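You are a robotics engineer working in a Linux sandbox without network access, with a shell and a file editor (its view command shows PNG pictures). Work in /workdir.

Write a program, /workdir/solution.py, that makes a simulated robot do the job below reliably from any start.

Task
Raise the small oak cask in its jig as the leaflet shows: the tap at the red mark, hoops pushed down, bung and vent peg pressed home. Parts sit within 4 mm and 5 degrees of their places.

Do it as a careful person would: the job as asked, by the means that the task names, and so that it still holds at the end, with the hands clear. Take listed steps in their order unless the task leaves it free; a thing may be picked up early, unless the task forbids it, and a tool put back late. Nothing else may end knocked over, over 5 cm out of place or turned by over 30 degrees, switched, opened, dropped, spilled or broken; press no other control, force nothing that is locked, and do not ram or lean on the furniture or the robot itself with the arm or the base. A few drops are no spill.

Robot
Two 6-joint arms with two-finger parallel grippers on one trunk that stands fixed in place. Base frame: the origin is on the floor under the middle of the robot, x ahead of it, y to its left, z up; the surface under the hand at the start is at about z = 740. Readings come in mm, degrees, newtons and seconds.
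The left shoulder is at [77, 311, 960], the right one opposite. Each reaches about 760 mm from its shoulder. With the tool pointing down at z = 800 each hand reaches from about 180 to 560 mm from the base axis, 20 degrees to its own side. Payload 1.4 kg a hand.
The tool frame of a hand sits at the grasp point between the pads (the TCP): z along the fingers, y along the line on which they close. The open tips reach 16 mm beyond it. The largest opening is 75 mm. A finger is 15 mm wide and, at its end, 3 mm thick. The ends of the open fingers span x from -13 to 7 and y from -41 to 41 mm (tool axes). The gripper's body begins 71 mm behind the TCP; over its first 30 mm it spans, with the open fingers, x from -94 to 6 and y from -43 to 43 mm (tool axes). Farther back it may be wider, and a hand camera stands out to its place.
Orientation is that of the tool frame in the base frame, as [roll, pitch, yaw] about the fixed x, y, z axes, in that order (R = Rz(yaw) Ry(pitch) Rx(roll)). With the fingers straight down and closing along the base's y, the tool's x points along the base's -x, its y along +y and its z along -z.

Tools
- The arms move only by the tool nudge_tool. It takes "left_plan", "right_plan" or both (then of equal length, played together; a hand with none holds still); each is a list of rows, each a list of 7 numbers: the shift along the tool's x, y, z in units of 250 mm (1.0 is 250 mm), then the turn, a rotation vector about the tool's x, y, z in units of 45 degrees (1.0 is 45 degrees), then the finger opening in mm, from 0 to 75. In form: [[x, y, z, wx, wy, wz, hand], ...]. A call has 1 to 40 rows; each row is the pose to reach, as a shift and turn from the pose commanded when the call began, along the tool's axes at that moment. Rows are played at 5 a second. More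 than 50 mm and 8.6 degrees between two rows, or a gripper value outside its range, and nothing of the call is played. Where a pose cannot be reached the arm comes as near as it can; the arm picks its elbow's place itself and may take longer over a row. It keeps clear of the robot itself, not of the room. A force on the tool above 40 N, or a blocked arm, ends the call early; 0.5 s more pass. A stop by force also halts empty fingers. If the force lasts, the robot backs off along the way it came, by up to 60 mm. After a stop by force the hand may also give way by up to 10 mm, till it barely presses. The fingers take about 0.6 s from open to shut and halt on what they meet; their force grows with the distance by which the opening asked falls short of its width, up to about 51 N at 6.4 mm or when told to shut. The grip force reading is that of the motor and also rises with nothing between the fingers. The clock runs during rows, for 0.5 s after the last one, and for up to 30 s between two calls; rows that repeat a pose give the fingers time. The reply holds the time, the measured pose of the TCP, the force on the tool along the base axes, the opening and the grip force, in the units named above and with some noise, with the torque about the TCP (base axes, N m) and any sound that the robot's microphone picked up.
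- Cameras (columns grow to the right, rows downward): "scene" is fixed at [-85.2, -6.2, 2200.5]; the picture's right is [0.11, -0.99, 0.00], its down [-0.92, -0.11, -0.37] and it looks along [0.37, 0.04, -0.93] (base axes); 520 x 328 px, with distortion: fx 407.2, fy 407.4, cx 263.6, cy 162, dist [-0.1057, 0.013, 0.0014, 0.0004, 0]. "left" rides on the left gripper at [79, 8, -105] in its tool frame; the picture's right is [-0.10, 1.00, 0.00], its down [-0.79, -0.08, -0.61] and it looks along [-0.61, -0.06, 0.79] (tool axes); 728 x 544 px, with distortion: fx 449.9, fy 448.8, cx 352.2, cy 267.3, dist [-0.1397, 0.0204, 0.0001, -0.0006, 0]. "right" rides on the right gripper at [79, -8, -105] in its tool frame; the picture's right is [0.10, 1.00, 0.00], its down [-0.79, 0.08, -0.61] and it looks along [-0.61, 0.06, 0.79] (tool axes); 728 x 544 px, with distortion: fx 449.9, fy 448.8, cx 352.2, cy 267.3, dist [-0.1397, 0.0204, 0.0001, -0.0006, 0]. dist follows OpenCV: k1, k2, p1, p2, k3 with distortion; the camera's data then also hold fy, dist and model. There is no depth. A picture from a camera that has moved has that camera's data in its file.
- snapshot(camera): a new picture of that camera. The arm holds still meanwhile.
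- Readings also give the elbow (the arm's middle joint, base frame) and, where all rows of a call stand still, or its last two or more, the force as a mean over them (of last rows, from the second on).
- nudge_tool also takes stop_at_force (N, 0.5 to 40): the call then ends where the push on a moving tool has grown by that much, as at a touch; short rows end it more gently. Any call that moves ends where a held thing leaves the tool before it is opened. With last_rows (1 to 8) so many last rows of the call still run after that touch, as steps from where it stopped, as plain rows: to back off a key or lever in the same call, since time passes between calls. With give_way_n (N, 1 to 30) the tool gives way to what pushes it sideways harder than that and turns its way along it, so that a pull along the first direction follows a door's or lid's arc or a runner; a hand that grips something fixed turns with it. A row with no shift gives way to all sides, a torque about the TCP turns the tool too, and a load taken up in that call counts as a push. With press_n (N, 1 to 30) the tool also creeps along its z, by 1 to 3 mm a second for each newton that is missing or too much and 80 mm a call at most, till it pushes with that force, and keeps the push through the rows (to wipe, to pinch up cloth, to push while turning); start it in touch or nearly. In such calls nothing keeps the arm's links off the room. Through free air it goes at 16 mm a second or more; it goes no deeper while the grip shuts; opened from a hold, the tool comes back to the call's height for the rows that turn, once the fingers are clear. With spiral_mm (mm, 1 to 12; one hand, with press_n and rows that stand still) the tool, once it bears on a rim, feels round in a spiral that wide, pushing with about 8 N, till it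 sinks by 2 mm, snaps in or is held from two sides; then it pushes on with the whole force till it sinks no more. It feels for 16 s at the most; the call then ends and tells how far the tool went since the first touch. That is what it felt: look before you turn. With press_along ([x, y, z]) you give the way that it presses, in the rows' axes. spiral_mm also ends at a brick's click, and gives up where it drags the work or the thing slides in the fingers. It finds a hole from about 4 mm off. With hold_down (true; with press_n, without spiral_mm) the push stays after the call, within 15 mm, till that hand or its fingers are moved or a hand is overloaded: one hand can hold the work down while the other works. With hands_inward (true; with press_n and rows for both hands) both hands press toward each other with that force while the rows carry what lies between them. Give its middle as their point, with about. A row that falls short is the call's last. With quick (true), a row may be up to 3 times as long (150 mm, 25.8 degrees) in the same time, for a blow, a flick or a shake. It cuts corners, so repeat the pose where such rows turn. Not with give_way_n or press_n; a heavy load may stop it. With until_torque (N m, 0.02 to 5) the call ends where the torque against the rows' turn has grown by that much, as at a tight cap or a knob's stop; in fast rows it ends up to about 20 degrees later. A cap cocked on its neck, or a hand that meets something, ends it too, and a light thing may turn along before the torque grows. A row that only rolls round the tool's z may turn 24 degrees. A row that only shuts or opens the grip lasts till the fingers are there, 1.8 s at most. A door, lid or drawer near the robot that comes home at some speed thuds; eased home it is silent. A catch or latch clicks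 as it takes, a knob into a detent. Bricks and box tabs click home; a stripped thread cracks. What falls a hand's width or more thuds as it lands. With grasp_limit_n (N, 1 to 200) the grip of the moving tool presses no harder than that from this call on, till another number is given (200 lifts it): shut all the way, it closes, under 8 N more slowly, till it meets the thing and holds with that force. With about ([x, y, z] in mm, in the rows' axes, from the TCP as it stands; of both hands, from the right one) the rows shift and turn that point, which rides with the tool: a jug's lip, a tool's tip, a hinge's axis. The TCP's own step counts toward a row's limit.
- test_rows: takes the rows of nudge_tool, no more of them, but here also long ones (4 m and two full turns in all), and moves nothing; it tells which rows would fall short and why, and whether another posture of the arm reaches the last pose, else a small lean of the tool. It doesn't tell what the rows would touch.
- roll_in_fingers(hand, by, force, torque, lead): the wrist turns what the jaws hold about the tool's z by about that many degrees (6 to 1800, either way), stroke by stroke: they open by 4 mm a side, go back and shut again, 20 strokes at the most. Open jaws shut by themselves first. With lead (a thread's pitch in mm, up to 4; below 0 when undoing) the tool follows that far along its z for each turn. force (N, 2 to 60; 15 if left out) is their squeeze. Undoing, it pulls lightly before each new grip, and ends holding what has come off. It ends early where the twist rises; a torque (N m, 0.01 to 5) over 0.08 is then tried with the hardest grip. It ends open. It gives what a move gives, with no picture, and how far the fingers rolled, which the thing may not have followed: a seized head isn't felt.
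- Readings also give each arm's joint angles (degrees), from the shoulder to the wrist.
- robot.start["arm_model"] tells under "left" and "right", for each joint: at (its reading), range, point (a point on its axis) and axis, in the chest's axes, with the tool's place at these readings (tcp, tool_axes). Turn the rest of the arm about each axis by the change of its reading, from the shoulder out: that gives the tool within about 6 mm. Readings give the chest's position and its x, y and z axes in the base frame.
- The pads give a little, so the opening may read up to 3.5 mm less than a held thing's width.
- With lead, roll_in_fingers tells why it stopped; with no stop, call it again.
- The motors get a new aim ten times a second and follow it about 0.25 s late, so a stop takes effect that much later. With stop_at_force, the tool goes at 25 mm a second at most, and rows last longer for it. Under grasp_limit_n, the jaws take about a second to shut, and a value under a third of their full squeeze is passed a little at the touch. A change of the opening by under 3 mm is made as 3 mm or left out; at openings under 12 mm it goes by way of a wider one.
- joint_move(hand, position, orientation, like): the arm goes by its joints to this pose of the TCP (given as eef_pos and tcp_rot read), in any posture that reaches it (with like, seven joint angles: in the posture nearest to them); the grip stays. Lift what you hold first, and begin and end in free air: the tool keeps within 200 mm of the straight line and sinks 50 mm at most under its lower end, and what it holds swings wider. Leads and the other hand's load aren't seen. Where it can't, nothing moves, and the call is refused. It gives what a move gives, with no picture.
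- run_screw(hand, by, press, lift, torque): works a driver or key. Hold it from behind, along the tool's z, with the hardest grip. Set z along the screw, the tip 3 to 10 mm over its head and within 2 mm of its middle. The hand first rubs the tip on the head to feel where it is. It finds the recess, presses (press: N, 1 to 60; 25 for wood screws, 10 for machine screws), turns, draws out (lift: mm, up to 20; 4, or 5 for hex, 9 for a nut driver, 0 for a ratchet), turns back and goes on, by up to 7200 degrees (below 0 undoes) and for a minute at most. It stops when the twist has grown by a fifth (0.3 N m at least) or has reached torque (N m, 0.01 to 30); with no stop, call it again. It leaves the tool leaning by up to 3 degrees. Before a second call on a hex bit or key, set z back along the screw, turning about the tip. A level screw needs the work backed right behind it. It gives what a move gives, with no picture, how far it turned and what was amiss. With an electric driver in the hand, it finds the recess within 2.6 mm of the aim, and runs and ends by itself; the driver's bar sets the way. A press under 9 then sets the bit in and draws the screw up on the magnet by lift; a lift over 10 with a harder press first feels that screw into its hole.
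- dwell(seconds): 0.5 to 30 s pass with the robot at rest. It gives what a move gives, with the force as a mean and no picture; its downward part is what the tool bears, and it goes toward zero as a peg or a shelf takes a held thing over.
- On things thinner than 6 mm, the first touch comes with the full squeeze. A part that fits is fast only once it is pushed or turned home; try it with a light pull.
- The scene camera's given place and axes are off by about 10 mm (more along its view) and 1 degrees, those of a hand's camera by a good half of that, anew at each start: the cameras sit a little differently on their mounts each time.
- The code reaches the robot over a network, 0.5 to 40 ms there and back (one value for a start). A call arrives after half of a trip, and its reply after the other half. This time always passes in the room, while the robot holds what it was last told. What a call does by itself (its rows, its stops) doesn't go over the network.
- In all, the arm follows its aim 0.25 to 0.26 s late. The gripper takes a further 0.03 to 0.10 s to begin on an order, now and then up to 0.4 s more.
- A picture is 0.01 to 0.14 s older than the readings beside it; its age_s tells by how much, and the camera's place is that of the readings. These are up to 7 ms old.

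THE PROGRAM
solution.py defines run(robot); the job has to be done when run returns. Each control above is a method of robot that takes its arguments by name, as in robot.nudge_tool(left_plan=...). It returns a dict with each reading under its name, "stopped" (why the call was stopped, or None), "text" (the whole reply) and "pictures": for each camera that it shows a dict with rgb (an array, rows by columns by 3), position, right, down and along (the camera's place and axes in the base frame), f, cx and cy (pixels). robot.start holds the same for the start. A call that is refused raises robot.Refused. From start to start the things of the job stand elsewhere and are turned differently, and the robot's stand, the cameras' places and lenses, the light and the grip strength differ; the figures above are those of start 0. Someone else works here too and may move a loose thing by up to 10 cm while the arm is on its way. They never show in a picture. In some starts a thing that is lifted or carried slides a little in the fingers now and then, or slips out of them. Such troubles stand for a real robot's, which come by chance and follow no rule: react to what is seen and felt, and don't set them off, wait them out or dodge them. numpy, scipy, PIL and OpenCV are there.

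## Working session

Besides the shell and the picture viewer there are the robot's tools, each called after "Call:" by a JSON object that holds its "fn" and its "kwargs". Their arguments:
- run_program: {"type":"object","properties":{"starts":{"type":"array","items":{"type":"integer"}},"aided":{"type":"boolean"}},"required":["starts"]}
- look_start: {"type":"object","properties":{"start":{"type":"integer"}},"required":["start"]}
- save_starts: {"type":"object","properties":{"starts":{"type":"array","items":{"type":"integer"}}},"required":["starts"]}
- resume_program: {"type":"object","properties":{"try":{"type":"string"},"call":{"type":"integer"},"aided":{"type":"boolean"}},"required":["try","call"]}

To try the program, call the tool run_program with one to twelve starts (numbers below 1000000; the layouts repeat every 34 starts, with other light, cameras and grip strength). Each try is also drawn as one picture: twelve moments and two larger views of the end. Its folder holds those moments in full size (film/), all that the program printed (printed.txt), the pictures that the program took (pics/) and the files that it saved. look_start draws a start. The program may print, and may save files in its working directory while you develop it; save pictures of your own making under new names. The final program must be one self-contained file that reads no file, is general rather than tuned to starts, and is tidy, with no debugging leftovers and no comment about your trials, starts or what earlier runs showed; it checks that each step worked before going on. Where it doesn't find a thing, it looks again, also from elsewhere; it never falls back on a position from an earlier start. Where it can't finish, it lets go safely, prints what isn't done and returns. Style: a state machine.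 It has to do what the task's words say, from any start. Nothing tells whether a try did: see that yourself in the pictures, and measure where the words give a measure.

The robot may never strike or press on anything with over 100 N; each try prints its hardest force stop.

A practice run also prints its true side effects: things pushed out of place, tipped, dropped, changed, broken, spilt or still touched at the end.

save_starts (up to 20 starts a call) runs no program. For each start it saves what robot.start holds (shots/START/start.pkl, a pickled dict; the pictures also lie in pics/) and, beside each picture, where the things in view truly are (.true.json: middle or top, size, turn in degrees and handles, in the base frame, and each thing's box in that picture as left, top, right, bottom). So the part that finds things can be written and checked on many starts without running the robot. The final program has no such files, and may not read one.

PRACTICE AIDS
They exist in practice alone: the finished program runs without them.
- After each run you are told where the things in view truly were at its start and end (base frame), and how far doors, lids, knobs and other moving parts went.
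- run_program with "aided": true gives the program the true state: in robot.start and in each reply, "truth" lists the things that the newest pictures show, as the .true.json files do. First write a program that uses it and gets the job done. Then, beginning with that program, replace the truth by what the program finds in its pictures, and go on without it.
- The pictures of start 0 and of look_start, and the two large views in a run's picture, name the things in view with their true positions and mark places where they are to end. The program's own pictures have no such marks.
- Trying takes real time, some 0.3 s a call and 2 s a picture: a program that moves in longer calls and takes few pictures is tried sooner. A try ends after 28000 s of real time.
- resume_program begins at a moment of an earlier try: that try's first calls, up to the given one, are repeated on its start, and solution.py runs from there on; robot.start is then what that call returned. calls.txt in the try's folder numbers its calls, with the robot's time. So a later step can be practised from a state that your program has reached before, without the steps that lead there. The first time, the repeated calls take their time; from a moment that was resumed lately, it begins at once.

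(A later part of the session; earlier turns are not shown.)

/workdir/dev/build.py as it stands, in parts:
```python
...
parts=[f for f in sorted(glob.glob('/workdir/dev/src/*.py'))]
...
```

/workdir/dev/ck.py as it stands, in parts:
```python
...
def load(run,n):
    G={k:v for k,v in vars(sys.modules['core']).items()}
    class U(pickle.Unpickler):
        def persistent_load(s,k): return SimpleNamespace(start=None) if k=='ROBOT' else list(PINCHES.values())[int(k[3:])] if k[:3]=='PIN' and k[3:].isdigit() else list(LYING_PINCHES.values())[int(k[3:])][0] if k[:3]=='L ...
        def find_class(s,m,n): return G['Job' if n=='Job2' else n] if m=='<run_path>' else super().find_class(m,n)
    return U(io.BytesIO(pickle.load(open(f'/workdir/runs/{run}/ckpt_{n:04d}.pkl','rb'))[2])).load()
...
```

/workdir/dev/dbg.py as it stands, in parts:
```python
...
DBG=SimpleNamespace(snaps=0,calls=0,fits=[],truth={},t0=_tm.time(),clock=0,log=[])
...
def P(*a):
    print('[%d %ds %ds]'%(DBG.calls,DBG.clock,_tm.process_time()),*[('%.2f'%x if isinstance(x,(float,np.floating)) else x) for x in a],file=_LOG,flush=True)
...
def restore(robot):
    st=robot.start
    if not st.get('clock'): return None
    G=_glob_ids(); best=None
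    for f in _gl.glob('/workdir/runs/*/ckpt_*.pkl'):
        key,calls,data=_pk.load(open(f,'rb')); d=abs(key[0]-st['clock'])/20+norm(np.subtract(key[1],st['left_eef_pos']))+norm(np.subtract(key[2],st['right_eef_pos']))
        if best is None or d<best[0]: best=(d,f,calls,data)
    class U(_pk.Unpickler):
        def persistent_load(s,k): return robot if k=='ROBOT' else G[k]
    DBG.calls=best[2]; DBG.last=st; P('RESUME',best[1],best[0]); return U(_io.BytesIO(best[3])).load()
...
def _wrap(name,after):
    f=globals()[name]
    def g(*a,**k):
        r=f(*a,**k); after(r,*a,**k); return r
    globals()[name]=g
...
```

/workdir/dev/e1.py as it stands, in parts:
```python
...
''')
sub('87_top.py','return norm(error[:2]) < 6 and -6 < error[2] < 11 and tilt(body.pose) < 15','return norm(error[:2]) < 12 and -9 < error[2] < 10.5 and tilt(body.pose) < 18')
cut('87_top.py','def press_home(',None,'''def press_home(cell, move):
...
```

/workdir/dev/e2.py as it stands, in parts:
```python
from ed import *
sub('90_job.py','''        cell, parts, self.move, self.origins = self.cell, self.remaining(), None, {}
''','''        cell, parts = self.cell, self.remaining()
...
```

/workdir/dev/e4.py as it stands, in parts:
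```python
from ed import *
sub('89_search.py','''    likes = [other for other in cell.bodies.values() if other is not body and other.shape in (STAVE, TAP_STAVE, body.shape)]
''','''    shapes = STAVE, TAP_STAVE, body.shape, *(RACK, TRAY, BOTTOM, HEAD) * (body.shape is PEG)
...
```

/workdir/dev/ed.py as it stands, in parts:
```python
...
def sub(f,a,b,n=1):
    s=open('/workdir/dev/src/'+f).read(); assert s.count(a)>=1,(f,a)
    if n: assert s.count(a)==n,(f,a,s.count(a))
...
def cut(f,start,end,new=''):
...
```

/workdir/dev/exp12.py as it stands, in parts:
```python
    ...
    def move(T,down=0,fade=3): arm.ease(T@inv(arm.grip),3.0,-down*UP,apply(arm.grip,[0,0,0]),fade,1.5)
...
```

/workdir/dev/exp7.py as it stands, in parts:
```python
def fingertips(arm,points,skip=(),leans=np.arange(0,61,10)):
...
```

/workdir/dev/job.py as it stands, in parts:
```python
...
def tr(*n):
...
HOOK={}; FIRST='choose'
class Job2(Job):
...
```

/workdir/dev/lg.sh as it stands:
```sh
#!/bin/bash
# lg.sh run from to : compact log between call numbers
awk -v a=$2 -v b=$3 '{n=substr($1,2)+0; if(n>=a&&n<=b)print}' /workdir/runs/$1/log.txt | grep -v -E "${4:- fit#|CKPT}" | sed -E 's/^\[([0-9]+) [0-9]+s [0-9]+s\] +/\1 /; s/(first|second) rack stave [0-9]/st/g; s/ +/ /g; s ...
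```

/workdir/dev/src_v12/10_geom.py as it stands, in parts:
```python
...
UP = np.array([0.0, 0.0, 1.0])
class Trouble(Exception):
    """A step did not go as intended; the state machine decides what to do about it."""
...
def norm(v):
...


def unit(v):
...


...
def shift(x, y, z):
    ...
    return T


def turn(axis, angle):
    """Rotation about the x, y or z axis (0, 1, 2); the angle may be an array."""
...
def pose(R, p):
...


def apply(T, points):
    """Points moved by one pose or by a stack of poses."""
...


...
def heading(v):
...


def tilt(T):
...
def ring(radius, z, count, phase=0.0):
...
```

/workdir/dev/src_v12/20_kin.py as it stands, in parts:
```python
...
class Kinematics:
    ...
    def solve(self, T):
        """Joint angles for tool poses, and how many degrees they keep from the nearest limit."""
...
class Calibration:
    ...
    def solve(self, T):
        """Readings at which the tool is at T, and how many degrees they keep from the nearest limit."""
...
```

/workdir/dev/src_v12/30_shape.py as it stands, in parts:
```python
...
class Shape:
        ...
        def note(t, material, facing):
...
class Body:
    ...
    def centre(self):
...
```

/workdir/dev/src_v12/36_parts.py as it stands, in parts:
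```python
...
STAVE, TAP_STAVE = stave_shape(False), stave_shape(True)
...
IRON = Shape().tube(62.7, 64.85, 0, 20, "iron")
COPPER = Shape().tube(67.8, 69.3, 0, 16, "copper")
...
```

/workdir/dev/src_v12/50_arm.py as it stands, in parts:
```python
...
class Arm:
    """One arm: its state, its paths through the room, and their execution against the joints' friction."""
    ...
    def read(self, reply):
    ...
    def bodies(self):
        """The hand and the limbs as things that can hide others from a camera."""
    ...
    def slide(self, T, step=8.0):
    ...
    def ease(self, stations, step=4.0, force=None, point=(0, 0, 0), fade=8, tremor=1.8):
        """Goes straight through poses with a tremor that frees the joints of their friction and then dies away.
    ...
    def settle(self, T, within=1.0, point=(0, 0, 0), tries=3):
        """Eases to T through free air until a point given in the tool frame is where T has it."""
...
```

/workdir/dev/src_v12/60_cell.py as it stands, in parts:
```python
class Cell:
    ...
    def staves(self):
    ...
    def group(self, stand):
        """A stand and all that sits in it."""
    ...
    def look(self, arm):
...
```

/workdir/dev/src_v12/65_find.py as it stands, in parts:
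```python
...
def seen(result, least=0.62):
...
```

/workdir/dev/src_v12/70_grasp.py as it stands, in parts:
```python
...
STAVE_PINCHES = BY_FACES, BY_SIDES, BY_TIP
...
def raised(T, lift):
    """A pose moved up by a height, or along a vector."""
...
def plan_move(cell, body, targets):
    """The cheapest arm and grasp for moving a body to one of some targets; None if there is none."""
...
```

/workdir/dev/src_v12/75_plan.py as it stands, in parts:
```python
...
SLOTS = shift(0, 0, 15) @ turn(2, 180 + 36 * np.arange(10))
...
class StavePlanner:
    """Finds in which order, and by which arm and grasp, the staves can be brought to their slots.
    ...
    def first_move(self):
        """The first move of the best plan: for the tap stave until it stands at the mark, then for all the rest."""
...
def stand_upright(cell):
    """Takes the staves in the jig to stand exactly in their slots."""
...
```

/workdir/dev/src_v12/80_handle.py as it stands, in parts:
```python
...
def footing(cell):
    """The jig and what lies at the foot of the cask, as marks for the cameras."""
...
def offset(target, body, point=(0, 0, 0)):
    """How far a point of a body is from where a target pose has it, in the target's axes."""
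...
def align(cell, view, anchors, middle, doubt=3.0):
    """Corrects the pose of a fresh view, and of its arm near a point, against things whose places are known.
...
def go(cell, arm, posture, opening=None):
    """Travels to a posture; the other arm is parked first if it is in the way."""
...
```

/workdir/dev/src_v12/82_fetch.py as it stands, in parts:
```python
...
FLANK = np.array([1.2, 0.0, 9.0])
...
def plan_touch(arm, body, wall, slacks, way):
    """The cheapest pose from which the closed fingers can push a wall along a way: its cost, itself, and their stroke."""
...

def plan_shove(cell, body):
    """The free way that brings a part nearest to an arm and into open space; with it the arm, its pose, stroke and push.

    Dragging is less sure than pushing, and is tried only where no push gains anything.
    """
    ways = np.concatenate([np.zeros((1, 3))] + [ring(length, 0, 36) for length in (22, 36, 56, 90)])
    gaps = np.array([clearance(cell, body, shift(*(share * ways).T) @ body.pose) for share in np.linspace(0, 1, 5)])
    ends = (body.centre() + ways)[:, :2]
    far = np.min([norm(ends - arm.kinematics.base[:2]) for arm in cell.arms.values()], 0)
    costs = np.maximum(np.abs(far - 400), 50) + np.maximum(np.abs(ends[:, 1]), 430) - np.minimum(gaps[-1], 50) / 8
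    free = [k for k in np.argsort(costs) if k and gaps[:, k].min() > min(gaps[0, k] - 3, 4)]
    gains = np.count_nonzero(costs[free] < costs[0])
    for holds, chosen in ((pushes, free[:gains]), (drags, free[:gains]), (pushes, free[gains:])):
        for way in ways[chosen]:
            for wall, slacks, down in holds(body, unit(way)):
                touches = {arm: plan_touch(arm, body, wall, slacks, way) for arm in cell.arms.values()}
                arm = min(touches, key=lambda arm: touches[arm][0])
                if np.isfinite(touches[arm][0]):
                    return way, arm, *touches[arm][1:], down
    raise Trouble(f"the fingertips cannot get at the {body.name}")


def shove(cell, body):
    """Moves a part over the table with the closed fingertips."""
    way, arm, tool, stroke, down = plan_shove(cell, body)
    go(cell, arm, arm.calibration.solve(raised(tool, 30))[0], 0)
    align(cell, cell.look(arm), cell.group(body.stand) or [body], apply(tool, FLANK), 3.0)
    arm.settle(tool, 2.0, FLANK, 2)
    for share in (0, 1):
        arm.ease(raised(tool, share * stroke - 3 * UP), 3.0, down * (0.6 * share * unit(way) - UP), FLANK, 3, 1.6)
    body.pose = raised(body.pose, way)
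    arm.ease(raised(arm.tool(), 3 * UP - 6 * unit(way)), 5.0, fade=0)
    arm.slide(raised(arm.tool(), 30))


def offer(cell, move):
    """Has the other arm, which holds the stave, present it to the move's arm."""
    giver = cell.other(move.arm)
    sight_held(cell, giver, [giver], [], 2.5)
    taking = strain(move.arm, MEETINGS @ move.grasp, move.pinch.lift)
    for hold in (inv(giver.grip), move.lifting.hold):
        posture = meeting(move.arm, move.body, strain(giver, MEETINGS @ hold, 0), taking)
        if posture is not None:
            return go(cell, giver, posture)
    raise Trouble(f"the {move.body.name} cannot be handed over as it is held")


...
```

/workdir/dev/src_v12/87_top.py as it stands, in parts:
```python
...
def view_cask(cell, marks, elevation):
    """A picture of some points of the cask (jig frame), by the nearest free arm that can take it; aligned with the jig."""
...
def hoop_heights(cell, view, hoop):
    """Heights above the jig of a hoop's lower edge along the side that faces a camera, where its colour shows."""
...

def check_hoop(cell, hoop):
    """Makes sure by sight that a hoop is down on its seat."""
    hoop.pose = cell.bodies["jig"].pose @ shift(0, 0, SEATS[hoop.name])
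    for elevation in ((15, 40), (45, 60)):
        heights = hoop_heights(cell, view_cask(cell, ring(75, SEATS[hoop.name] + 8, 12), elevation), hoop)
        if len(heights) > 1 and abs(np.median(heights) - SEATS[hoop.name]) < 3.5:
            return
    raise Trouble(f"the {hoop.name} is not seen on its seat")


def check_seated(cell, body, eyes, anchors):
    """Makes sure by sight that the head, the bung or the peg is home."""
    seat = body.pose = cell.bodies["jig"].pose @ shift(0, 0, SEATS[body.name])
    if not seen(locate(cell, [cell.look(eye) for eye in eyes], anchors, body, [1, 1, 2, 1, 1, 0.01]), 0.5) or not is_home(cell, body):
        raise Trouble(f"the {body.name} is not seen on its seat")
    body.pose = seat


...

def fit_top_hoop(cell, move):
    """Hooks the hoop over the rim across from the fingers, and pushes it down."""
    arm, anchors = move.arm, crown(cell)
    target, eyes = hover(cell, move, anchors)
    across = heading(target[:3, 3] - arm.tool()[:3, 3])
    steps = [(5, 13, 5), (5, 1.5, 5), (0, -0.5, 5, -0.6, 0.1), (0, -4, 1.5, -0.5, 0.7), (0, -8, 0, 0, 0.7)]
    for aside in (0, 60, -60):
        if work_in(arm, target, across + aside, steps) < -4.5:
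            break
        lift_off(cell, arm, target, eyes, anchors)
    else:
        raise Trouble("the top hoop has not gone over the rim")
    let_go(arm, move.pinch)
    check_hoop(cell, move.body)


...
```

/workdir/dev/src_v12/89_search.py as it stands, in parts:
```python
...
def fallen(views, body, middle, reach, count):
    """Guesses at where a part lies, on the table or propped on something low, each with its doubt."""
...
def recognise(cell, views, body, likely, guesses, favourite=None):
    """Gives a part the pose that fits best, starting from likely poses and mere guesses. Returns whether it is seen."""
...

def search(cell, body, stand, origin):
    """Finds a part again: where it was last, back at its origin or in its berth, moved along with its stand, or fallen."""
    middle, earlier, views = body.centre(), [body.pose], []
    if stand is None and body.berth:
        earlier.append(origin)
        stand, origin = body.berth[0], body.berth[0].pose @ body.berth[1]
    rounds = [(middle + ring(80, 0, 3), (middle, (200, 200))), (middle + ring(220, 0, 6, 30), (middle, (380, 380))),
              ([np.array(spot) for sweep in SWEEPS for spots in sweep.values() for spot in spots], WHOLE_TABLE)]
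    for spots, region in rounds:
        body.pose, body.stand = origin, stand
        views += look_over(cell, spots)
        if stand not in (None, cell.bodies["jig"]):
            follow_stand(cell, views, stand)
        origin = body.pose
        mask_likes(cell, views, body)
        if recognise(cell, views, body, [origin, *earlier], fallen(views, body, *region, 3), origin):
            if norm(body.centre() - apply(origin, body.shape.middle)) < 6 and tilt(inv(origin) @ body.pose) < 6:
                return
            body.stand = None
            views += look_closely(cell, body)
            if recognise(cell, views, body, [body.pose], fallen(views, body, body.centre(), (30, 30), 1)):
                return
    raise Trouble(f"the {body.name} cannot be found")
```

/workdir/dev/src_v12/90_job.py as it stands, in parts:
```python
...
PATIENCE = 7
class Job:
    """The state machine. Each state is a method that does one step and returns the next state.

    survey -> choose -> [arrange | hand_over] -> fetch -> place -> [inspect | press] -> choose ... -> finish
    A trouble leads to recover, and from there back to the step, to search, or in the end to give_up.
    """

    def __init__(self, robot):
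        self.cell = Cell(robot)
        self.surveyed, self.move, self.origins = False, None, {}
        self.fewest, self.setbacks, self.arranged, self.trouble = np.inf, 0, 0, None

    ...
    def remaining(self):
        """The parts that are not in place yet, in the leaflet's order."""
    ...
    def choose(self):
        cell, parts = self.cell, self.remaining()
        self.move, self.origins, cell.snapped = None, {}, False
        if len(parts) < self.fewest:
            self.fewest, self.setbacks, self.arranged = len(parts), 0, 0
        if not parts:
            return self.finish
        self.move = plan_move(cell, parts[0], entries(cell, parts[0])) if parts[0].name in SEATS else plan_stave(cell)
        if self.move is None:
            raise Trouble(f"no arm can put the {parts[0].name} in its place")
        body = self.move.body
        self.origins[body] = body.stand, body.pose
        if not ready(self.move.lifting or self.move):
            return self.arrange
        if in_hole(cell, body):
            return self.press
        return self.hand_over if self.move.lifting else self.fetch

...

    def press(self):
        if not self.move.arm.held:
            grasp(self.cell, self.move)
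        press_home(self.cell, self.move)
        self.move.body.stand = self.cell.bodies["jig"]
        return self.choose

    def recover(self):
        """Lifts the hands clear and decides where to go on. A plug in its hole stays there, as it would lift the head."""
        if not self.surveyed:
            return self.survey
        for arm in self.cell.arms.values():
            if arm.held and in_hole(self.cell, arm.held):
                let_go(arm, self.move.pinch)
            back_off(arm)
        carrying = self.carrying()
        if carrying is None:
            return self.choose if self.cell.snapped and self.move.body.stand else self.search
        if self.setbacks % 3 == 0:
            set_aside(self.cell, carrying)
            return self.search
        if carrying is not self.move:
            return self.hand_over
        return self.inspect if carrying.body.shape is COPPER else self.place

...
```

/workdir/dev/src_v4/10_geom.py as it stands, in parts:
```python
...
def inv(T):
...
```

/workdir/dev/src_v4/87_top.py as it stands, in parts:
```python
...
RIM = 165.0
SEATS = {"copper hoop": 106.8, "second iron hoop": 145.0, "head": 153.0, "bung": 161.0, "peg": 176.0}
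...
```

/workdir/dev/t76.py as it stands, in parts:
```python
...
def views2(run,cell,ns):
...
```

```bash
cd /workdir/dev; cat > e5.py <<'E'
from ed import *
cut('87_top.py','def check_hoop(cell, hoop):','def check_seated(','''def on_seat(cell, hoop, views):
    """Whether a hoop is seen to be down on its seat. The pictures taken for this are added to the views."""
    hoop.pose = cell.bodies["jig"].pose @ shift(0, 0, SEATS[hoop.name])
    for elevation in ((15, 40), (45, 60)):
        views.append(view_cask(cell, ring(75, SEATS[hoop.name] + 8, 12), elevation))
        heights = hoop_heights(cell, views[-1], hoop)
        if len(heights) > 1 and abs(np.median(heights) - SEATS[hoop.name]) < 3.5:
            return True
    return False


def check_hoop(cell, hoop):
    if not on_seat(cell, hoop, []):
        raise Trouble(f"the {hoop.name} is not seen on its seat")


''')
sub('87_top.py','''def fit_top_hoop(cell, move):''','''def round_cask(cell, body):
    """Whether a body is a hoop at the top of the cask."""
    x, y, z = offset(cell.bodies["jig"].pose, body)
    return body.shape in (IRON, COPPER) and np.hypot(x, y) < 30 and z > 90


def hangs(cell, body):
    """Whether a body is the copper hoop and has gone over the staves, but not down to its seat."""
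    return body.shape is COPPER and round_cask(cell, body) and offset(cell.bodies["jig"].pose, body)[2] < RIM - 10


def push_off_ledges(cell, hoop, aside):
    """Pushes a hanging hoop across the cask, from where it stands out or an angle aside of that, so that it drops."""
    stand_upright(cell)
    outward = heading(apply(hoop.pose, [0, 0, 20]) - cell.bodies["jig"].pose[:3, 3]) + aside
    for azimuth in outward + np.array([0, 30, -30, 60, -60, 90, -90, 135, -135]):
        wall = apply(hoop.pose, ring(69.3, 7, 1, azimuth - heading(hoop.pose[:, 0]))[0])
        way = -ring(7, 0, 1, azimuth)[0]
        arm, cost, tool, stroke = best_touch(cell, hoop, wall, (11,), way)
        if np.isfinite(cost):
            return sweep(cell, hoop, arm, tool, stroke, 0.5)
    raise Trouble(f"the fingertips cannot get at the {hoop.name}")


def fit_top_hoop(cell, move):''')
sub('82_fetch.py','''def plan_shove(cell, body):''','''def best_touch(cell, body, wall, slacks, way):
    """The arm for which such a push costs least, with that cost, its pose and its stroke."""
    return min(((arm, *plan_touch(arm, body, wall, slacks, way)) for arm in cell.arms.values()), key=lambda touch: touch[1])


def plan_shove(cell, body):''')
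sub('82_fetch.py','''                touches = {arm: plan_touch(arm, body, wall, slacks, way) for arm in cell.arms.values()}
                arm = min(touches, key=lambda arm: touches[arm][0])
                if np.isfinite(touches[arm][0]):
                    return way, arm, *touches[arm][1:], down
''','''                arm, cost, tool, stroke = best_touch(cell, body, wall, slacks, way)
                if np.isfinite(cost):
                    return way, arm, tool, stroke, down
''')
cut('82_fetch.py','def shove(cell, body):','def offer(','''def sweep(cell, body, arm, tool, stroke, down):
    """Brings the closed fingertips to a pose beside a part, and takes them through a stroke with a push down (N)."""
    go(cell, arm, arm.calibration.solve(raised(tool, 30))[0], 0)
    align(cell, cell.look(arm), cell.group(body.stand) or [body], apply(tool, FLANK), 3.0)
    arm.settle(tool, 2.0, FLANK, 2)
    for share in (0, 1):
        arm.ease(raised(tool, share * stroke - 3 * UP), 3.0, down * (0.6 * share * unit(stroke) - UP), FLANK, 3, 1.6)
    arm.ease(raised(arm.tool(), 3 * UP - 6 * unit(stroke)), 5.0, fade=0)
    arm.slide(raised(arm.tool(), 30))


def shove(cell, body):
    """Moves a part over the table with the closed fingertips."""
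    way, *touch = plan_shove(cell, body)
    sweep(cell, body, *touch)
    body.pose = raised(body.pose, way)


''')
sub('89_search.py','''def search(cell, body, stand, origin):
    """Finds a part again: where it was last, back at its origin or in its berth, moved along with its stand, or fallen."""
    middle, earlier, views = body.centre(), [body.pose], []
''','''def find_on_cask(cell, hoop):
    """Looks from the side for a hoop on its seat or caught above it. Returns whether it is seen."""
    views, levels = [], cell.bodies["jig"].pose @ shift(0, 0, [125, 145, RIM])
    with suppress(Trouble):
        return on_seat(cell, hoop, views) or hoop.shape is COPPER and recognise(cell, views, hoop, list(levels), [])
    return False


def search(cell, body, stand, origin):
    """Finds a part again: where it was last, back at its origin or in its berth, moved along with its stand, or fallen."""
    middle, earlier, views = body.centre(), [body.pose], []
    if round_cask(cell, body) and find_on_cask(cell, body):
        return
''')
sub('90_job.py','''            return self.finish
        self.move = plan_move(''','''            return self.finish
        if hangs(cell, parts[0]) and self.arranged < PATIENCE:
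            return self.push_down
        self.move = plan_move(''')
sub('90_job.py','''    def press(self):''','''    def push_down(self):
        """Helps the copper hoop down to its seat, from another side each time."""
        hoop, aside = self.remaining()[0], (0, 50, -50)[self.arranged % 3]
        self.origins[hoop], self.arranged = (None, hoop.pose), self.arranged + 1
        push_off_ledges(self.cell, hoop, aside)
        return self.search

    def press(self):''')
sub('90_job.py','survey -> choose -> [arrange | hand_over] -> fetch -> place -> [inspect | press] -> choose ... -> finish','survey -> choose -> [arrange | hand_over] -> fetch -> place -> [inspect | push_down | press] -> choose ... -> finish')
E
python e5.py; grep -n "sweep" src/*.py; grep -n "def ring" -A6 src/10_geom.py
cat > h_hang.py <<'E'
_restore=restore
def restore(robot):
    job=_restore(robot); cell=job.cell; B=cell.bodies; jig=B['jig']; DBG.calls=585
    cell.note(robot.start)
    for a in cell.arms.values(): a.local=np.eye(4); a.command=a.q+a.sag; a.in_step=False; a.opening=a.width
    B['first iron hoop'].pose=jig.pose@shift(0,0,15); B['bottom'].pose=jig.pose@shift(0,0,29)@turn(2,90); B['bottom'].stand=B['first iron hoop'].stand=jig
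    for k,s in enumerate(sorted(cell.staves(),key=lambda s:s.shape is not TAP_STAVE)): s.pose,s.stand=jig.pose@SLOTS[k],jig
    h=B['copper hoop']; DBG.origin=(None,h.pose); h.pose=jig.pose@shift(0,0,106.8); job.fewest=5
    return job
FIRST='begin'
def _begin(s):
    s.origins={s.cell.bodies['copper hoop']:DBG.origin}; return s.search
_begin.__name__='begin'; Job2.begin=_begin
HOOK['choose']=lambda s:s.cell.bodies['copper hoop'].stand is not None
_wrap('best_touch',lambda r,cell,b,wall,sl,way:P('  touch',r[0].hand,r[1],'way',way,r[2] is not None and 180-tilt(r[2])))
_ez=Arm.ease
def _e2(s,T,*a,**k):
    _ez(s,T,*a,**k); p=apply(inv(DBG.cell.bodies['jig'].pose)@s.tool(),FLANK); P('   tip r %.1f az %d z %.1f'%(norm(p[:2]),heading(p),p[2]),tr('copper'))
Arm.ease=_e2
E
mkdir -p /tmp/hold; python - <<'E'
import re
s=open('/workdir/dev/dbg.py').read()
if 'CKGLOB' not in s:
    s=s.replace("_gl.glob('/workdir/runs/*/ckpt_*.pkl')","_gl.glob(globals().get('CKGLOB','/workdir/runs/*/ckpt_*.pkl'))"); open('/workdir/dev/dbg.py','w').write(s)
E
echo "CKGLOB='/workdir/runs/057_start135/ckpt_*.pkl'" >> h_hang.py; python build.py dbg.py job.py h_hang.py
```

```text
src/67_survey.py:47:    for sweep in SWEEPS:
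src/67_survey.py:49:            views += filter(None, (look_down(cell, arm, spot) for spot in sweep[arm.hand]))
src/82_fetch.py:87:def sweep(cell, body, arm, tool, stroke, down):
src/82_fetch.py:101:    sweep(cell, body, *touch)
src/87_top.py:172:            return sweep(cell, hoop, arm, tool, stroke, 0.5)
src/89_search.py:103:              ([np.array(spot) for sweep in SWEEPS for spots in sweep.values() for spot in spots], WHOLE_TABLE)]
107:def ring(radius, z, count, phase=0.0):
108-    a = np.radians(phase) + np.arange(count) * 2 * np.pi / count
109-    return np.c_[radius * np.cos(a), radius * np.sin(a), np.full(count, float(z))]
110-
111-
112-def grid(*axes):
113-    return [g.ravel() for g in np.meshgrid(*[np.asarray(a, float) for a in axes], indexing="ij")]
3091 lines
```

```bash
cd /workdir/dev; python - <<'E'
from ed import *
sub('82_fetch.py','def sweep(cell','def brush(cell'); sub('82_fetch.py','    sweep(cell, body, *touch)','    brush(cell, body, *touch)'); sub('87_top.py','return sweep(cell','return brush(cell')
E
grep -n "brush" src/*.py; python build.py dbg.py job.py h_hang.py
```

```text
src/75_plan.py:135:    """The next move of a stave, or None. If the staves that lean leave no way, the hand may brush them upright."""
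src/82_fetch.py:87:def brush(cell, body, arm, tool, stroke, down):
src/82_fetch.py:101:    brush(cell, body, *touch)
src/87_top.py:172:            return brush(cell, hoop, arm, tool, stroke, 0.5)
3091 lines
```

Call:
{"fn": "resume_program", "kwargs": {"try": "056_start135", "call": 585, "aided": true}}

```text
start 135: the program ran to its end; ended at 1337 s after 19 calls; force stops 0; side effects: none; picture: runs/058_start135/film.png
truly, at the start (base frame, mm): tap stave middle [372.0, -48.0, 821.0], turned -99.0 degrees; oak stave middle [377.0, -102.0, 821.0], turned -99.0 degrees; oak stave middle [369.0, -153.0, 821.0], turned -99.0 degrees; oak stave middle [361.0, -205.0, 821.0], turned -99.0 degrees; oak stave middle [352.0, -256.0, 821.0], turned -99.0 degrees; oak stave middle [361.0, 489.0, 821.0], turned -58.0 degrees; oak stave middle [388.0, 445.0, 821.0], turned -58.0 degrees; oak stave middle [417.0, 401.0, 821.0], turned -58.0 degrees; oak stave middle [443.0, 356.0, 821.0], turned -58.0 degrees; oak stave middle [470.0, 312.0, 821.0], turned -58.0 degrees; iron hoop middle [627.0, 263.0, 750.0], turned -79.0 degrees; iron hoop middle [687.0, 437.0, 750.0], turned -94.0 degrees; copper hoop middle [613.0, -275.0, 748.0], turned -94.0 degrees; cask bottom middle [638.0, 59.0, 751.0], turned -74.0 degrees; cask head middle [633.0, -120.0, 750.0], turned -90.0 degrees; rubber bung middle [404.0, -377.0, 761.0], turned -105.0 degrees
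truly, at the end (base frame, mm): tap stave middle [414.0, 90.0, 830.0], turned -90.0 degrees; oak stave middle [508.0, 32.0, 830.0], turned 18.0 degrees; oak stave middle [440.0, 126.0, 830.0], turned -126.0 degrees; oak stave middle [551.0, 91.0, 830.0], turned 89.0 degrees; oak stave middle [539.0, 54.0, 830.0], turned 53.0 degrees; oak stave middle [539.0, 127.0, 830.0], turned 127.0 degrees; oak stave middle [508.0, 149.0, 830.0], turned 161.0 degrees; oak stave middle [470.0, 148.0, 830.0], turned -161.0 degrees; oak stave middle [471.0, 32.0, 830.0], turned -17.0 degrees; oak stave middle [440.0, 54.0, 830.0], turned -54.0 degrees; iron hoop middle [490.0, 90.0, 765.0], turned -104.0 degrees; iron hoop middle [687.0, 437.0, 750.0], turned -94.0 degrees; copper hoop middle [489.0, 90.0, 855.0], turned -58.0 degrees; cask bottom middle [490.0, 90.0, 780.0], turned -90.0 degrees; cask head middle [633.0, -120.0, 750.0], turned -90.0 degrees; rubber bung middle [404.0, -377.0, 761.0], turned -105.0 degrees
```

```bash
cd /workdir/dev; cp final_v12.py ../solution.py; cat ../runs/058_start135/log.txt | cut -c1-200; cd ../runs/058_start135/pics; ls *.png; python - <<'E'
import cv2,glob,numpy as np
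fs=sorted(glob.glob('*.png'),key=lambda f:int(f.split('_')[0])); fs=[f for f in fs if not f.startswith('000')][-4:]
ims=[cv2.resize(cv2.imread(f),(728,544)) for f in fs]
for f,i in zip(fs,ims): cv2.putText(i,f,(5,20),0,0.6,(0,255,255),1)
cv2.imwrite('/tmp/s.png',np.vstack([np.hstack(ims[:2]),np.hstack(ims[2:])]))
E
```

```text
[61 0s 1s] RESUME /workdir/runs/057_start135/ckpt_0061.pkl 771.40
[585 0s 1s] STATE begin
[585 0s 1s] STATE search
[586 1301s 1s]   watch from [ -80.5 -237.4  161.8]
[588 1302s 2s]  fit#0 align ['588_right'] jig 0.97/0.82/75 first iron hoop 0.57/0.00/5 [ 0.7 -0.9 -0.5 -0.2  0.1 -0.1]
[588 1302s 2s]   heights [145.8 146.8 147.8 148.8 149.8] ('copper hoop', array([ -6., -11.,  38.]), -55.0, 0)
[589 1304s 2s]   watch from [-124.5  146.3  212.5]
[591 1305s 2s]  fit#1 align ['591_left'] jig 0.95/0.87/55 first iron hoop 0.67/0.00/16 [-0.3 -0.3 -0.8  0.1  0.2  0.3]
[591 1305s 2s]   heights [136.8 137.8 138.8 138.3 136.8] ('copper hoop', array([ -6., -11.,  38.]), -55.0, 0)
[591 1305s 4s]   recognise True 2 0 [489.8 106.4 894.5] tilt 0.70 z [0. 0. 1.] x [ 1.  0. -0.] ('copper hoop', array([ -4., -12.,  -1.]), -55.0, 0)
[592 1308s 4s] CKPT choose
[592 1308s 4s] STATE push_down
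[592 1308s 7s]   touch left 3.44 way [ 5.  -4.9 -0. ] 15.00
[595 1316s 7s]  fit#8 align ['595_left'] copper hoop 0.95/0.70/78 [ 1.  -3.1 -0.5 -0.2  0.4 -0.1]
[596 1321s 7s]    tip r 84.2 az 135 z 159.1 copper(486, 94, 893)/0
[597 1322s 7s]    tip r 82.7 az 134 z 158.4 copper(486, 94, 893)/0
[598 1325s 7s]    tip r 68.9 az 133 z 156.7 copper(489, 90, 855)/0
[599 1326s 7s]    tip r 71.7 az 132 z 160.8 copper(489, 90, 855)/0
[600 1328s 7s] STATE search
[601 1335s 7s]   watch from [-106.4  198.9  181.5]
[603 1336s 8s]  fit#9 align ['603_left'] jig 0.97/0.86/61 first iron hoop 0.63/0.00/7 [ 1.6  0.4  1.3 -0.2  0.1  0.7]
[603 1336s 8s]   heights [107.8 107.3 106.8 106.8 106.8] ('copper hoop', array([ -3., -15.,   0.]), -58.0, 0)
[604 1337s 8s] CKPT choose
643_right.png
646_left.png
650_left.png
658_left.png
```

View /tmp/s.png

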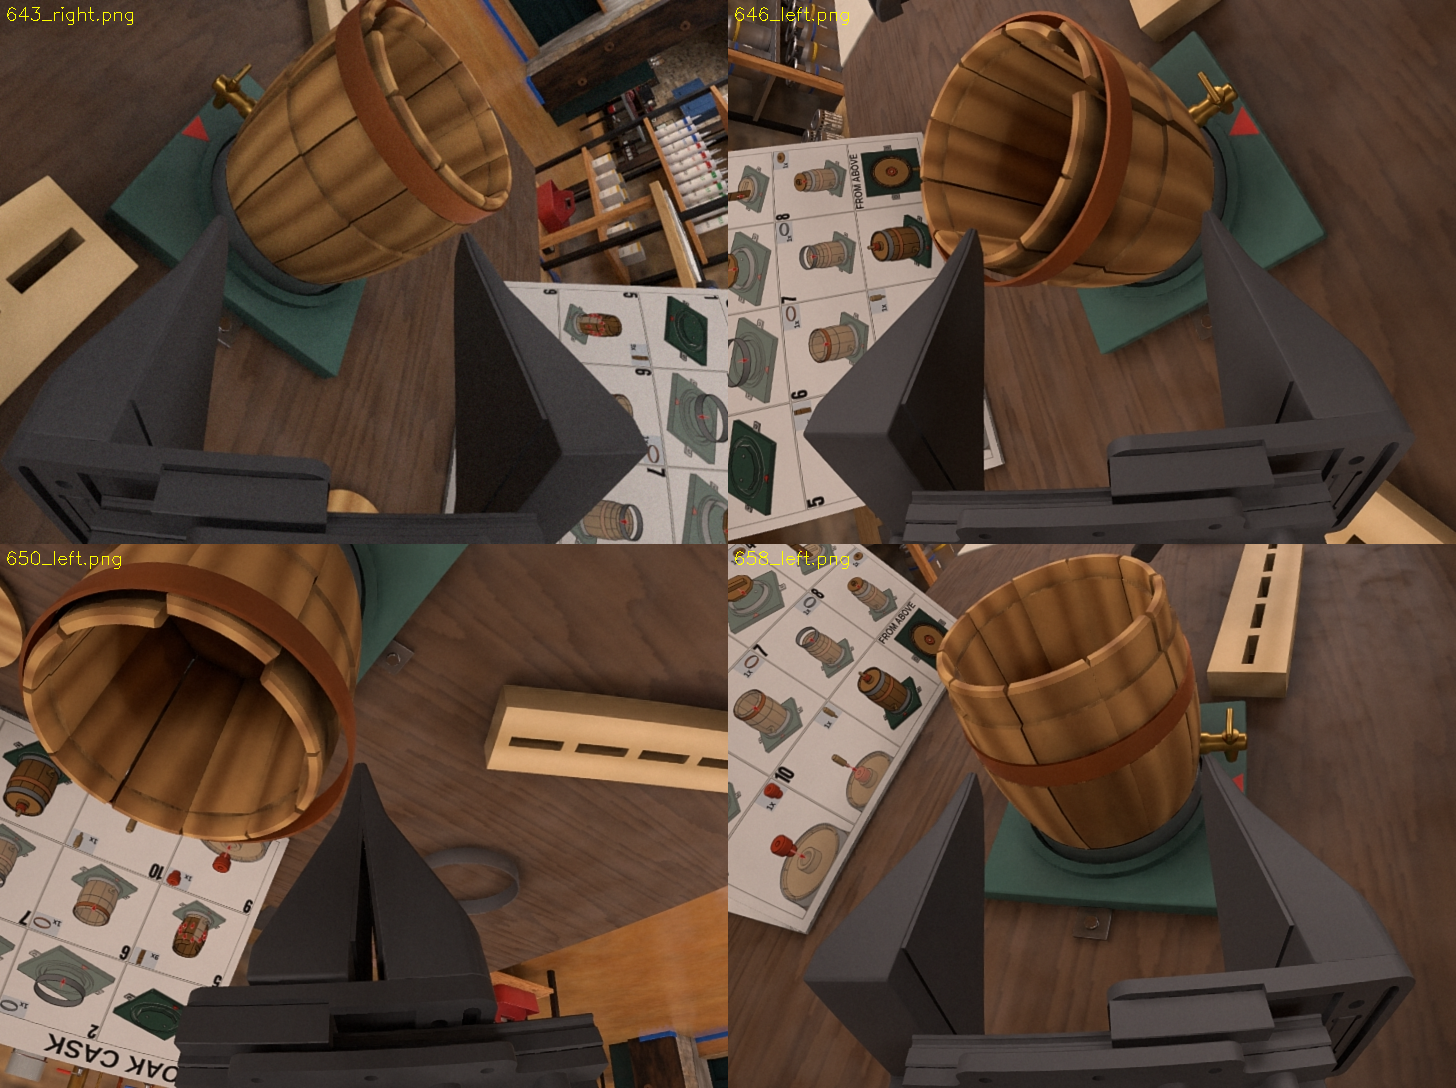

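```bash
cd /workdir/dev; cat > t77.py <<'E'
from t76 import *
# negatives: views of the cask taken before a hoop is on it
for run in sorted(os.listdir('/workdir/runs')):
    if not run.startswith(('054','052','053')) or not os.path.exists(f'/workdir/runs/{run}/fits.pkl'): continue
    log=open(f'/workdir/runs/{run}/log.txt').read()
    if 'RESUME' in log[:200]: continue
    m=re.search(r'\[(\d+) .*STATE fetch copper',log); h=[int(x) for x in re.findall(r'\[(\d+) .*  heights',log)]
    if not m or not h: continue
    n=int(m.group(1)); cell=load(run,n).cell; jig=cell.bodies['jig']; stand_upright(cell)
    leans=[int(x) for x in re.findall(r'\[(\d+) .*  leans',log) if n-14<int(x)<=n]
    out=[]
    snaps=[int(l.split()[0]) for l in open(f'/workdir/runs/{run}/calls.txt') if 'snapshot' in l]
    last=[s for s in snaps if s<=n][-4:]
    for name,ns in (('copper hoop',last),('second iron hoop',last[-2:]+h[:1])):
        hoop=cell.bodies[name]; kept=hoop.pose; hoop.pose=jig.pose@shift(0,0,SEATS[name])
        for v in views2(run,cell,ns):
            align(cell,v,footing(cell),apply(jig.pose,[0,0,115])); H=hoop_heights(cell,v,hoop)
            ok=len(H)>1 and abs(np.median(H)-SEATS[name])<3.5
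            out.append('%s%d%s'%(name[0],len(H),'FALSE'+str(H) if ok else ''))
        hoop.pose=kept
    print(run,*out,flush=True)
E
python t77.py; ./lg.sh 055_start76 0 2000 " fit#|CKPT|locate|steer|bear|watch|shut|picked" 170 | tail -50
```

```text
052_start54 c0 c0 c0 c0 s0 s0 s0
052_start61 c0 c0 c0 c1 s0 s0 s0
052_start71 c0 c1 c0 c0 s0 s3 s0
052_start72 c0 c0 c0 c0 s0 s2 s5
052_start74 c1 c0 c0 c0 s0 s0 s0
052_start80 c0 c0 c0 c2 s2 s0 s0
052_start85 c0 c1 c0 c0 s0 s0 s0
052_start86 c0 c0 c0 c0 s0 s0 s0
052_start89 c1 c0 c0 c0 s0 s0 s0
054_start35 c0 c0 c0 c0 s5 s0 s5
054_start36 c0 c0 c1 c0 s0 s0 s0
054_start43 c0 c0 c1 c0 s3 s0 s0
054_start44 c1 c1 c1 c0 s5 s0 s5
054_start45 c0 c0 c0 c0 s0 s3 s5
054_start48 c0 c0 c0 c0 s0 s1 s0
054_start49 c3 c0 c0 c1 s0 s0 s5FALSE[146.  146.  145.5 145.5 145.5]
054_start50 c1 c1 c1 c0 s4 s0 s5
054_start53 c1 c1 c0 c0 s0 s4 s0
335 STATE search
348 recognise True 3 30 [746.5 121.5 751.] tilt 0.93 z [-0. 0. 1.] x [-0.9 0.5 -0.] ('cask bottom', array([7., 3., 0.]), -28.0, 0)
349 DONE bottom None ('cask bottom', array([7., 3., 0.]), -28.0, 0) ----------
349 STATE arrange
349 shoved plan [-30.8 84.6 0.] left lean 51.00 x [0. -1. -0.] ('cask bottom', array([7., 3., 0.]), -28.0, 0)
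359 shoved to [715.7 206.1 751.] ('cask bottom', array([37., -82., 0.]), -28.0, 0)
359 STATE search
372 recognise True 3 30 [745.4 121.7 751.] tilt 0.91 z [-0. 0. 1.] x [-0.9 0.5 -0.] ('cask bottom', array([8., 2., 0.]), -28.0, 0)
373 DONE bottom None ('cask bottom', array([8., 2., 0.]), -28.0, 0) ----------
373 STATE arrange
373 shoved plan [-15.6 88.6 0.] left lean 51.00 x [0. -1. -0.] ('cask bottom', array([8., 2., 0.]), -28.0, 0)
382 shoved to [729.7 210.4 751.] ('cask bottom', array([23., -86., 0.]), -28.0, 0)
382 STATE search
395 recognise True 3 30 [744.6 121.2 750.7] tilt 0.77 z [-0. 0. 1.] x [-0.9 0.5 -0.] ('cask bottom', array([8., 3., 0.]), -28.0, 0)
396 DONE bottom None ('cask bottom', array([8., 3., 0.]), -28.0, 0) ----------
396 STATE arrange
396 shoved plan [-15.6 88.6 0.] left lean 60.00 x [0.3 0.9 -0.4] ('cask bottom', array([8., 3., 0.]), -28.0, 0)
406 shoved to [728.9 209.9 750.7] ('cask bottom', array([29., -6., 0.]), -30.0, 0)
406 STATE search
420 recognise True 3 30 [748.9 202. 751.] tilt 0.60 z [-0. 0. 1.] x [-0.9 0.5 -0.] ('cask bottom', array([9., 2., 0.]), -30.0, 0)
426 recognise True 5 10 [747.1 202.4 752.4] tilt 0.42 z [-0. 0. 1.] x [-0.9 0.5 -0.] ('cask bottom', array([11., 2., -1.]), -30.0, 0)
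427 DONE bottom None ('cask bottom', array([11., 2., -1.]), -30.0, 0) ----------
427 STATE fetch bottom left pinch lean 50 from None slot None
436 reached bottom left lean 50 skew 0 err [0.6 0.3 1.4]
458 DONE bottom jig ('cask bottom', array([15., 1., 0.]), -90.0, 0) ----------
458 STATE fetch st left pinch 0 lean 35 from None slot 0
466 reached st left lean 35 skew 0 err [-0.8 -0.9 -0.3]
520 DONE st jig ('tap stave', array([16., 2., -1.]), -92.0, 4) 4---------
520 TROUBLE choose 1 Trouble('the staves cannot all be brought to their slots')
520 STATE recover
520 STATE search
521 TROUBLE choose 2 Trouble('the staves cannot all be brought to their slots')
521 STATE recover
521 STATE search
522 TROUBLE choose 3 Trouble('the staves cannot all be brought to their slots')
522 STATE recover
522 STATE search
523 TROUBLE choose 4 Trouble('the staves cannot all be brought to their slots')
523 STATE recover
523 STATE search
524 TROUBLE choose 5 Trouble('the staves cannot all be brought to their slots')
524 STATE recover
524 STATE search
525 TROUBLE choose 6 Trouble('the staves cannot all be brought to their slots')
525 STATE recover
525 STATE search
526 TROUBLE choose 7 Trouble('the staves cannot all be brought to their slots')
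526 STATE give_up
526 STATE finish
528 END ['st', 'st', 'st', 'st', 'st', 'st', 'st', 'st', 'st', 'copper hoop', 'second iron hoop', 'head', 'bung', 'peg']
```

```bash
cd /workdir/dev; ls ../runs/055_start76/*.pkl | tr '\n' ' '; ./lg.sh 055_start76 458 521 " fit#|CKPT" 150; cat > t78.py <<'E'
from ck import *
job=load('055_start76',520); cell=job.cell; jig=cell.bodies['jig']; print(jig.pose[:3,3],heading(jig.pose[:,0]))
for up in (0,1):
    if up: stand_upright(cell)
    sp=StavePlanner(cell); print('upright',up)
    for name,T in (('take',sp.take),('put',sp.put)):
        for arm in cell.arms.values():
            for i,p in enumerate(STAVE_PINCHES):
                rows=[k for k,w in enumerate(sp.ways) if w[0] is arm and w[1] is p]
                print(name,arm.hand[0],i,np.minimum(T[rows].min(0),99).round().astype(int))
    m=sp.first_move(); print(m and (m.arm.hand,STAVE_PINCHES.index(m.pinch),m.body.name,m.slot))
E
python t78.py
```

```text
../runs/055_start76/ckpt_0091.pkl ../runs/055_start76/ckpt_0114.pkl ../runs/055_start76/ckpt_0143.pkl ../runs/055_start76/ckpt_0172.pkl ../runs/055_start76/ckpt_0188.pkl ../runs/055_start76/ckpt_0210.pkl ../runs/055_start76/ckpt_0233.pkl ../runs/055_start76/ckpt_0256.pkl ../runs/055_start76/ckpt_0279.pkl ../runs/055_start76/ckpt_0302.pkl ../runs/055_start76/ckpt_0326.pkl ../runs/055_start76/ckpt_0349.pkl ../runs/055_start76/ckpt_0373.pkl ../runs/055_start76/ckpt_0396.pkl ../runs/055_start76/ckpt_0427.pkl ../runs/055_start76/ckpt_0458.pkl ../runs/055_start76/ckpt_0520.pkl ../runs/055_start76/ckpt_0521.pkl ../runs/055_start76/ckpt_0522.pkl ../runs/055_start76/ckpt_0523.pkl ../runs/055_start76/ckpt_0524.pkl ../runs/055_start76/ckpt_0525.pkl ../runs/055_start76/ckpt_0526.pkl ../runs/055_start76/fits.pkl 458 DONE bottom jig ('cask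 bottom', array([15., 1., 0.]), -90.0, 0) ----------
458 STATE fetch st left pinch 0 lean 35 from None slot 0
461 locate st 0.80/0.68/11
464 locate st 0.82/0.71/11
466 reached st left lean 35 skew 0 err [-0.8 -0.9 -0.3]
467 shut 7.70
469 picked st left w 7.70 q [-52.1 37.9 55.4 47.7 2.2 4.8]
471 watch from [-210.2 -146.2 83.5]
475 locate st 0.88/0.75/90 0 [11.1 -1.2 28.4] [0.1 -1.1 -0.1]
476 steer [0.7 -0.1 -0.7]
478 locate st 0.81/0.81/67 0 [5.7 -0.7 27.1] [0.1 -0. 0.]
479 bear [0. 0. -1.2] -> 0 [6.3 -1.1 20.] [-0.2 0.1 -0.] w 7.70
480 bear [-0.5 0. -1.6] -> 0 [-6.6 -2.5 23.5] [-0.4 1.1 0.3] w 7.70
481 bear [-0.9 0. -1.6] -> 0 [-13.3 -0.6 23.5] [-0.2 2.2 0.] w 7.70
483 steer [-0.2 -0.6 1.1]
487 locate st 0.85/0.76/87 0 [9.6 -2.6 28.7] [-0.2 0.1 0.3]
489 steer [1.4 0.2 -1.4]
493 locate st 0.91/0.75/92 0 [13.7 2.2 25.1] [0. -0.4 -0.1]
494 steer [-0.6 0.9 0.9]
498 locate st 0.84/0.76/92 0 [9.3 -0.3 28.4] [0.1 0.3 0.2]
499 bear [0. 0. -1.2] -> 0 [11.4 -0.7 20.3] [-0.1 -0. 0.1] w 7.70
500 bear [-0.5 0. -1.6] -> 0 [10.4 -5. 11.] [-1. -1.1 0.1] w 7.70
501 bear [0.1 0. -1.] -> 0 [11.4 -2.2 7.5] [-0.3 -0.8 0.3] w 7.70
502 bear [0.1 0. -1.] -> 0 [10.7 -1.9 7.1] [-0.1 -0.8 0.6] w 7.70
504 steer [-0.3 -0.8 -0.4]
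508 locate st 0.88/0.77/111 0 [5.5 -0.2 26.9] [-0.1 -0.2 0.2]
509 bear [0. 0. -1.2] -> 0 [4.9 0.5 20.4] [0. -0.1 -0.1] w 7.70
510 bear [-0.5 0. -1.6] -> 0 [-0.7 -2.5 16.4] [-0.7 0.1 -0.] w 7.70
511 bear [0.1 0. -1.] -> 0 [0.5 -2.7 9.] [-0.6 -0.3 0.] w 7.70
512 bear [0.1 0. -1.] -> 0 [-0.1 -4.1 0.6] [-0.5 -0.3 0.2] w 7.70
513 bear [0.1 0. -1.] -> 0 [1.3 -0.5 0.5] [-0.2 -0.3 -0.] w 7.70
519 locate st 0.92/0.80/69 0 [1. -1.7 0.6] [0.2 3.2 -1.]
520 DONE st jig ('tap stave', array([16., 2., -1.]), -92.0, 4) 4---------
520 TROUBLE choose 1 Trouble('the staves cannot all be brought to their slots')
520 STATE recover
520 STATE search
521 TROUBLE choose 2 Trouble('the staves cannot all be brought to their slots')
521 STATE recover
521 STATE search
[574.92  89.24 740.  ] 0.24825048667711774
upright 0
take l 0 [ 1  1  2  3 99 99  3  2  1  2  1  0  0  0  0  2  3  4 99]
take l 1 [ 2  3 99  5  4  4  5 99  3  2  2  2  2  2  2 99 99 99 99]
take l 2 [ 6  7 99  9  8  8  9 99  7  6  6  6  6  6  6 99 99 99 99]
take r 0 [ 3 99  4  3  4 99 99 99  4  3 99 99 99  6  4  0  0  1  1]
take r 1 [ 4  3  4 99 99  7  6  7 99 99 99 99 99 99 99  2  2  2  2]
take r 2 [ 8  7  8 99 99 99 10 11 99 99 99 99 99 99 99  6  6  6  6]
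put l 0 [ 0  0  0  0 99 99  0  0  0  1 99 99 99 99 99 99 99 99 99]
put l 1 [ 1  1 99  1  1  1  1 99  1  1 99 99 99 99 99 99 99 99 99]
put l 2 [ 1  1 99  1  1  1  1 99  1  1 99 99 99 99 99 99 99 99 99]
put r 0 [ 0 99  1  0  0 99 99 99  1  0 99 99 99 99 99 99 99 99 99]
put r 1 [ 1  1  1 99 99  2  1  2 99 99 99 99 99 99 99 99 99 99 99]
put r 2 [ 1  1  1 99 99 99  1  2 99 99 99 99 99 99 99 99 99 99 99]
None
upright 1
take l 0 [ 1  1  2  3 99 99  3  2  1  2  1  0  0  0  0  2  3  4 99]
take l 1 [ 2  3 99  5  4  4  5 99  3  2  2  2  2  2  2 99 99 99 99]
take l 2 [ 6  7 99  9  8  8  9 99  7  6  6  6  6  6  6 99 99 99 99]
take r 0 [ 4 99  4  3  4 99 99 99  4  3 99 99 99  6  4  0  0  1  1]
take r 1 [ 4  3  4 99 99  7  6  7 99 99 99 99 99 99 99  2  2  2  2]
take r 2 [ 8  7  8 99 99 99 10 11 99 99 99 99 99 99 99  6  6  6  6]
put l 0 [ 0  0  0  0 99 99  0  0  0  1 99 99 99 99 99 99 99 99 99]
put l 1 [ 1  1 99  1  1  1  1 99  1  1 99 99 99 99 99 99 99 99 99]
put l 2 [ 1  1 99  1  1  1  1 99  1  1 99 99 99 99 99 99 99 99 99]
put r 0 [ 0 99  1  0  0 99 99 99  1  0 99 99 99 99 99 99 99 99 99]
put r 1 [ 1  1  1 99 99  2  1  2 99 99 99 99 99 99 99 99 99 99 99]
put r 2 [ 1  1  1 99 99 99  1  2 99 99 99 99 99 99 99 99 99 99 99]
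('right', 0, 'second rack stave 1', 4)
```

```bash
cd /workdir/dev; python - <<'E'
from ed import *
sub('90_job.py','self.choose if self.cell.snapped and self.move.body.stand else self.search','self.choose if self.move and self.cell.snapped and self.move.body.stand else self.search')
E
cp h_hang.py h_hang2.py; cat >> h_hang2.py <<'E'
_r2=restore
def restore(robot):
    job=_r2(robot); job.arranged=2; return job
E
python build.py dbg.py job.py h_hang2.py
```

```text
3094 lines
```

Call:
{"fn": "resume_program", "kwargs": {"try": "056_start135", "call": 585, "aided": true}}

```text
start 135: the program ran to its end; ended at 1709 s after 182 calls; force stops 0; side effects: none; picture: runs/059_start135/film.png
truly, at the start (base frame, mm): tap stave middle [372.0, -48.0, 821.0], turned -99.0 degrees; oak stave middle [377.0, -102.0, 821.0], turned -99.0 degrees; oak stave middle [369.0, -153.0, 821.0], turned -99.0 degrees; oak stave middle [361.0, -205.0, 821.0], turned -99.0 degrees; oak stave middle [352.0, -256.0, 821.0], turned -99.0 degrees; oak stave middle [361.0, 489.0, 821.0], turned -58.0 degrees; oak stave middle [388.0, 445.0, 821.0], turned -58.0 degrees; oak stave middle [417.0, 401.0, 821.0], turned -58.0 degrees; oak stave middle [443.0, 356.0, 821.0], turned -58.0 degrees; oak stave middle [470.0, 312.0, 821.0], turned -58.0 degrees; iron hoop middle [627.0, 263.0, 750.0], turned -79.0 degrees; iron hoop middle [687.0, 437.0, 750.0], turned -94.0 degrees; copper hoop middle [613.0, -275.0, 748.0], turned -94.0 degrees; cask bottom middle [638.0, 59.0, 751.0], turned -74.0 degrees; cask head middle [633.0, -120.0, 750.0], turned -90.0 degrees; rubber bung middle [404.0, -377.0, 761.0], turned -105.0 degrees
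truly, at the end (base frame, mm): tap stave middle [411.0, 91.0, 829.0], turned -91.0 degrees; oak stave middle [508.0, 32.0, 830.0], turned 18.0 degrees; oak stave middle [438.0, 127.0, 830.0], turned -126.0 degrees; oak stave middle [551.0, 91.0, 830.0], turned 90.0 degrees; oak stave middle [540.0, 53.0, 830.0], turned 54.0 degrees; oak stave middle [539.0, 127.0, 830.0], turned 126.0 degrees; oak stave middle [508.0, 149.0, 830.0], turned 162.0 degrees; oak stave middle [470.0, 149.0, 830.0], turned -161.0 degrees; oak stave middle [470.0, 32.0, 830.0], turned -19.0 degrees; oak stave middle [438.0, 53.0, 830.0], turned -54.0 degrees; iron hoop middle [490.0, 90.0, 765.0], turned -104.0 degrees; iron hoop middle [687.0, 437.0, 750.0], turned -94.0 degrees; copper hoop middle [486.0, 88.0, 893.0], turned -58.0 degrees; cask bottom middle [490.0, 90.0, 780.0], turned -90.0 degrees; cask head middle [633.0, -120.0, 750.0], turned -90.0 degrees; rubber bung middle [404.0, -377.0, 761.0], turned -105.0 degrees
Giving up: the copper hoop cannot be brought within reach. Not in place: copper hoop, second iron hoop, head, bung, peg.
END left 5 clock 1709.4
```

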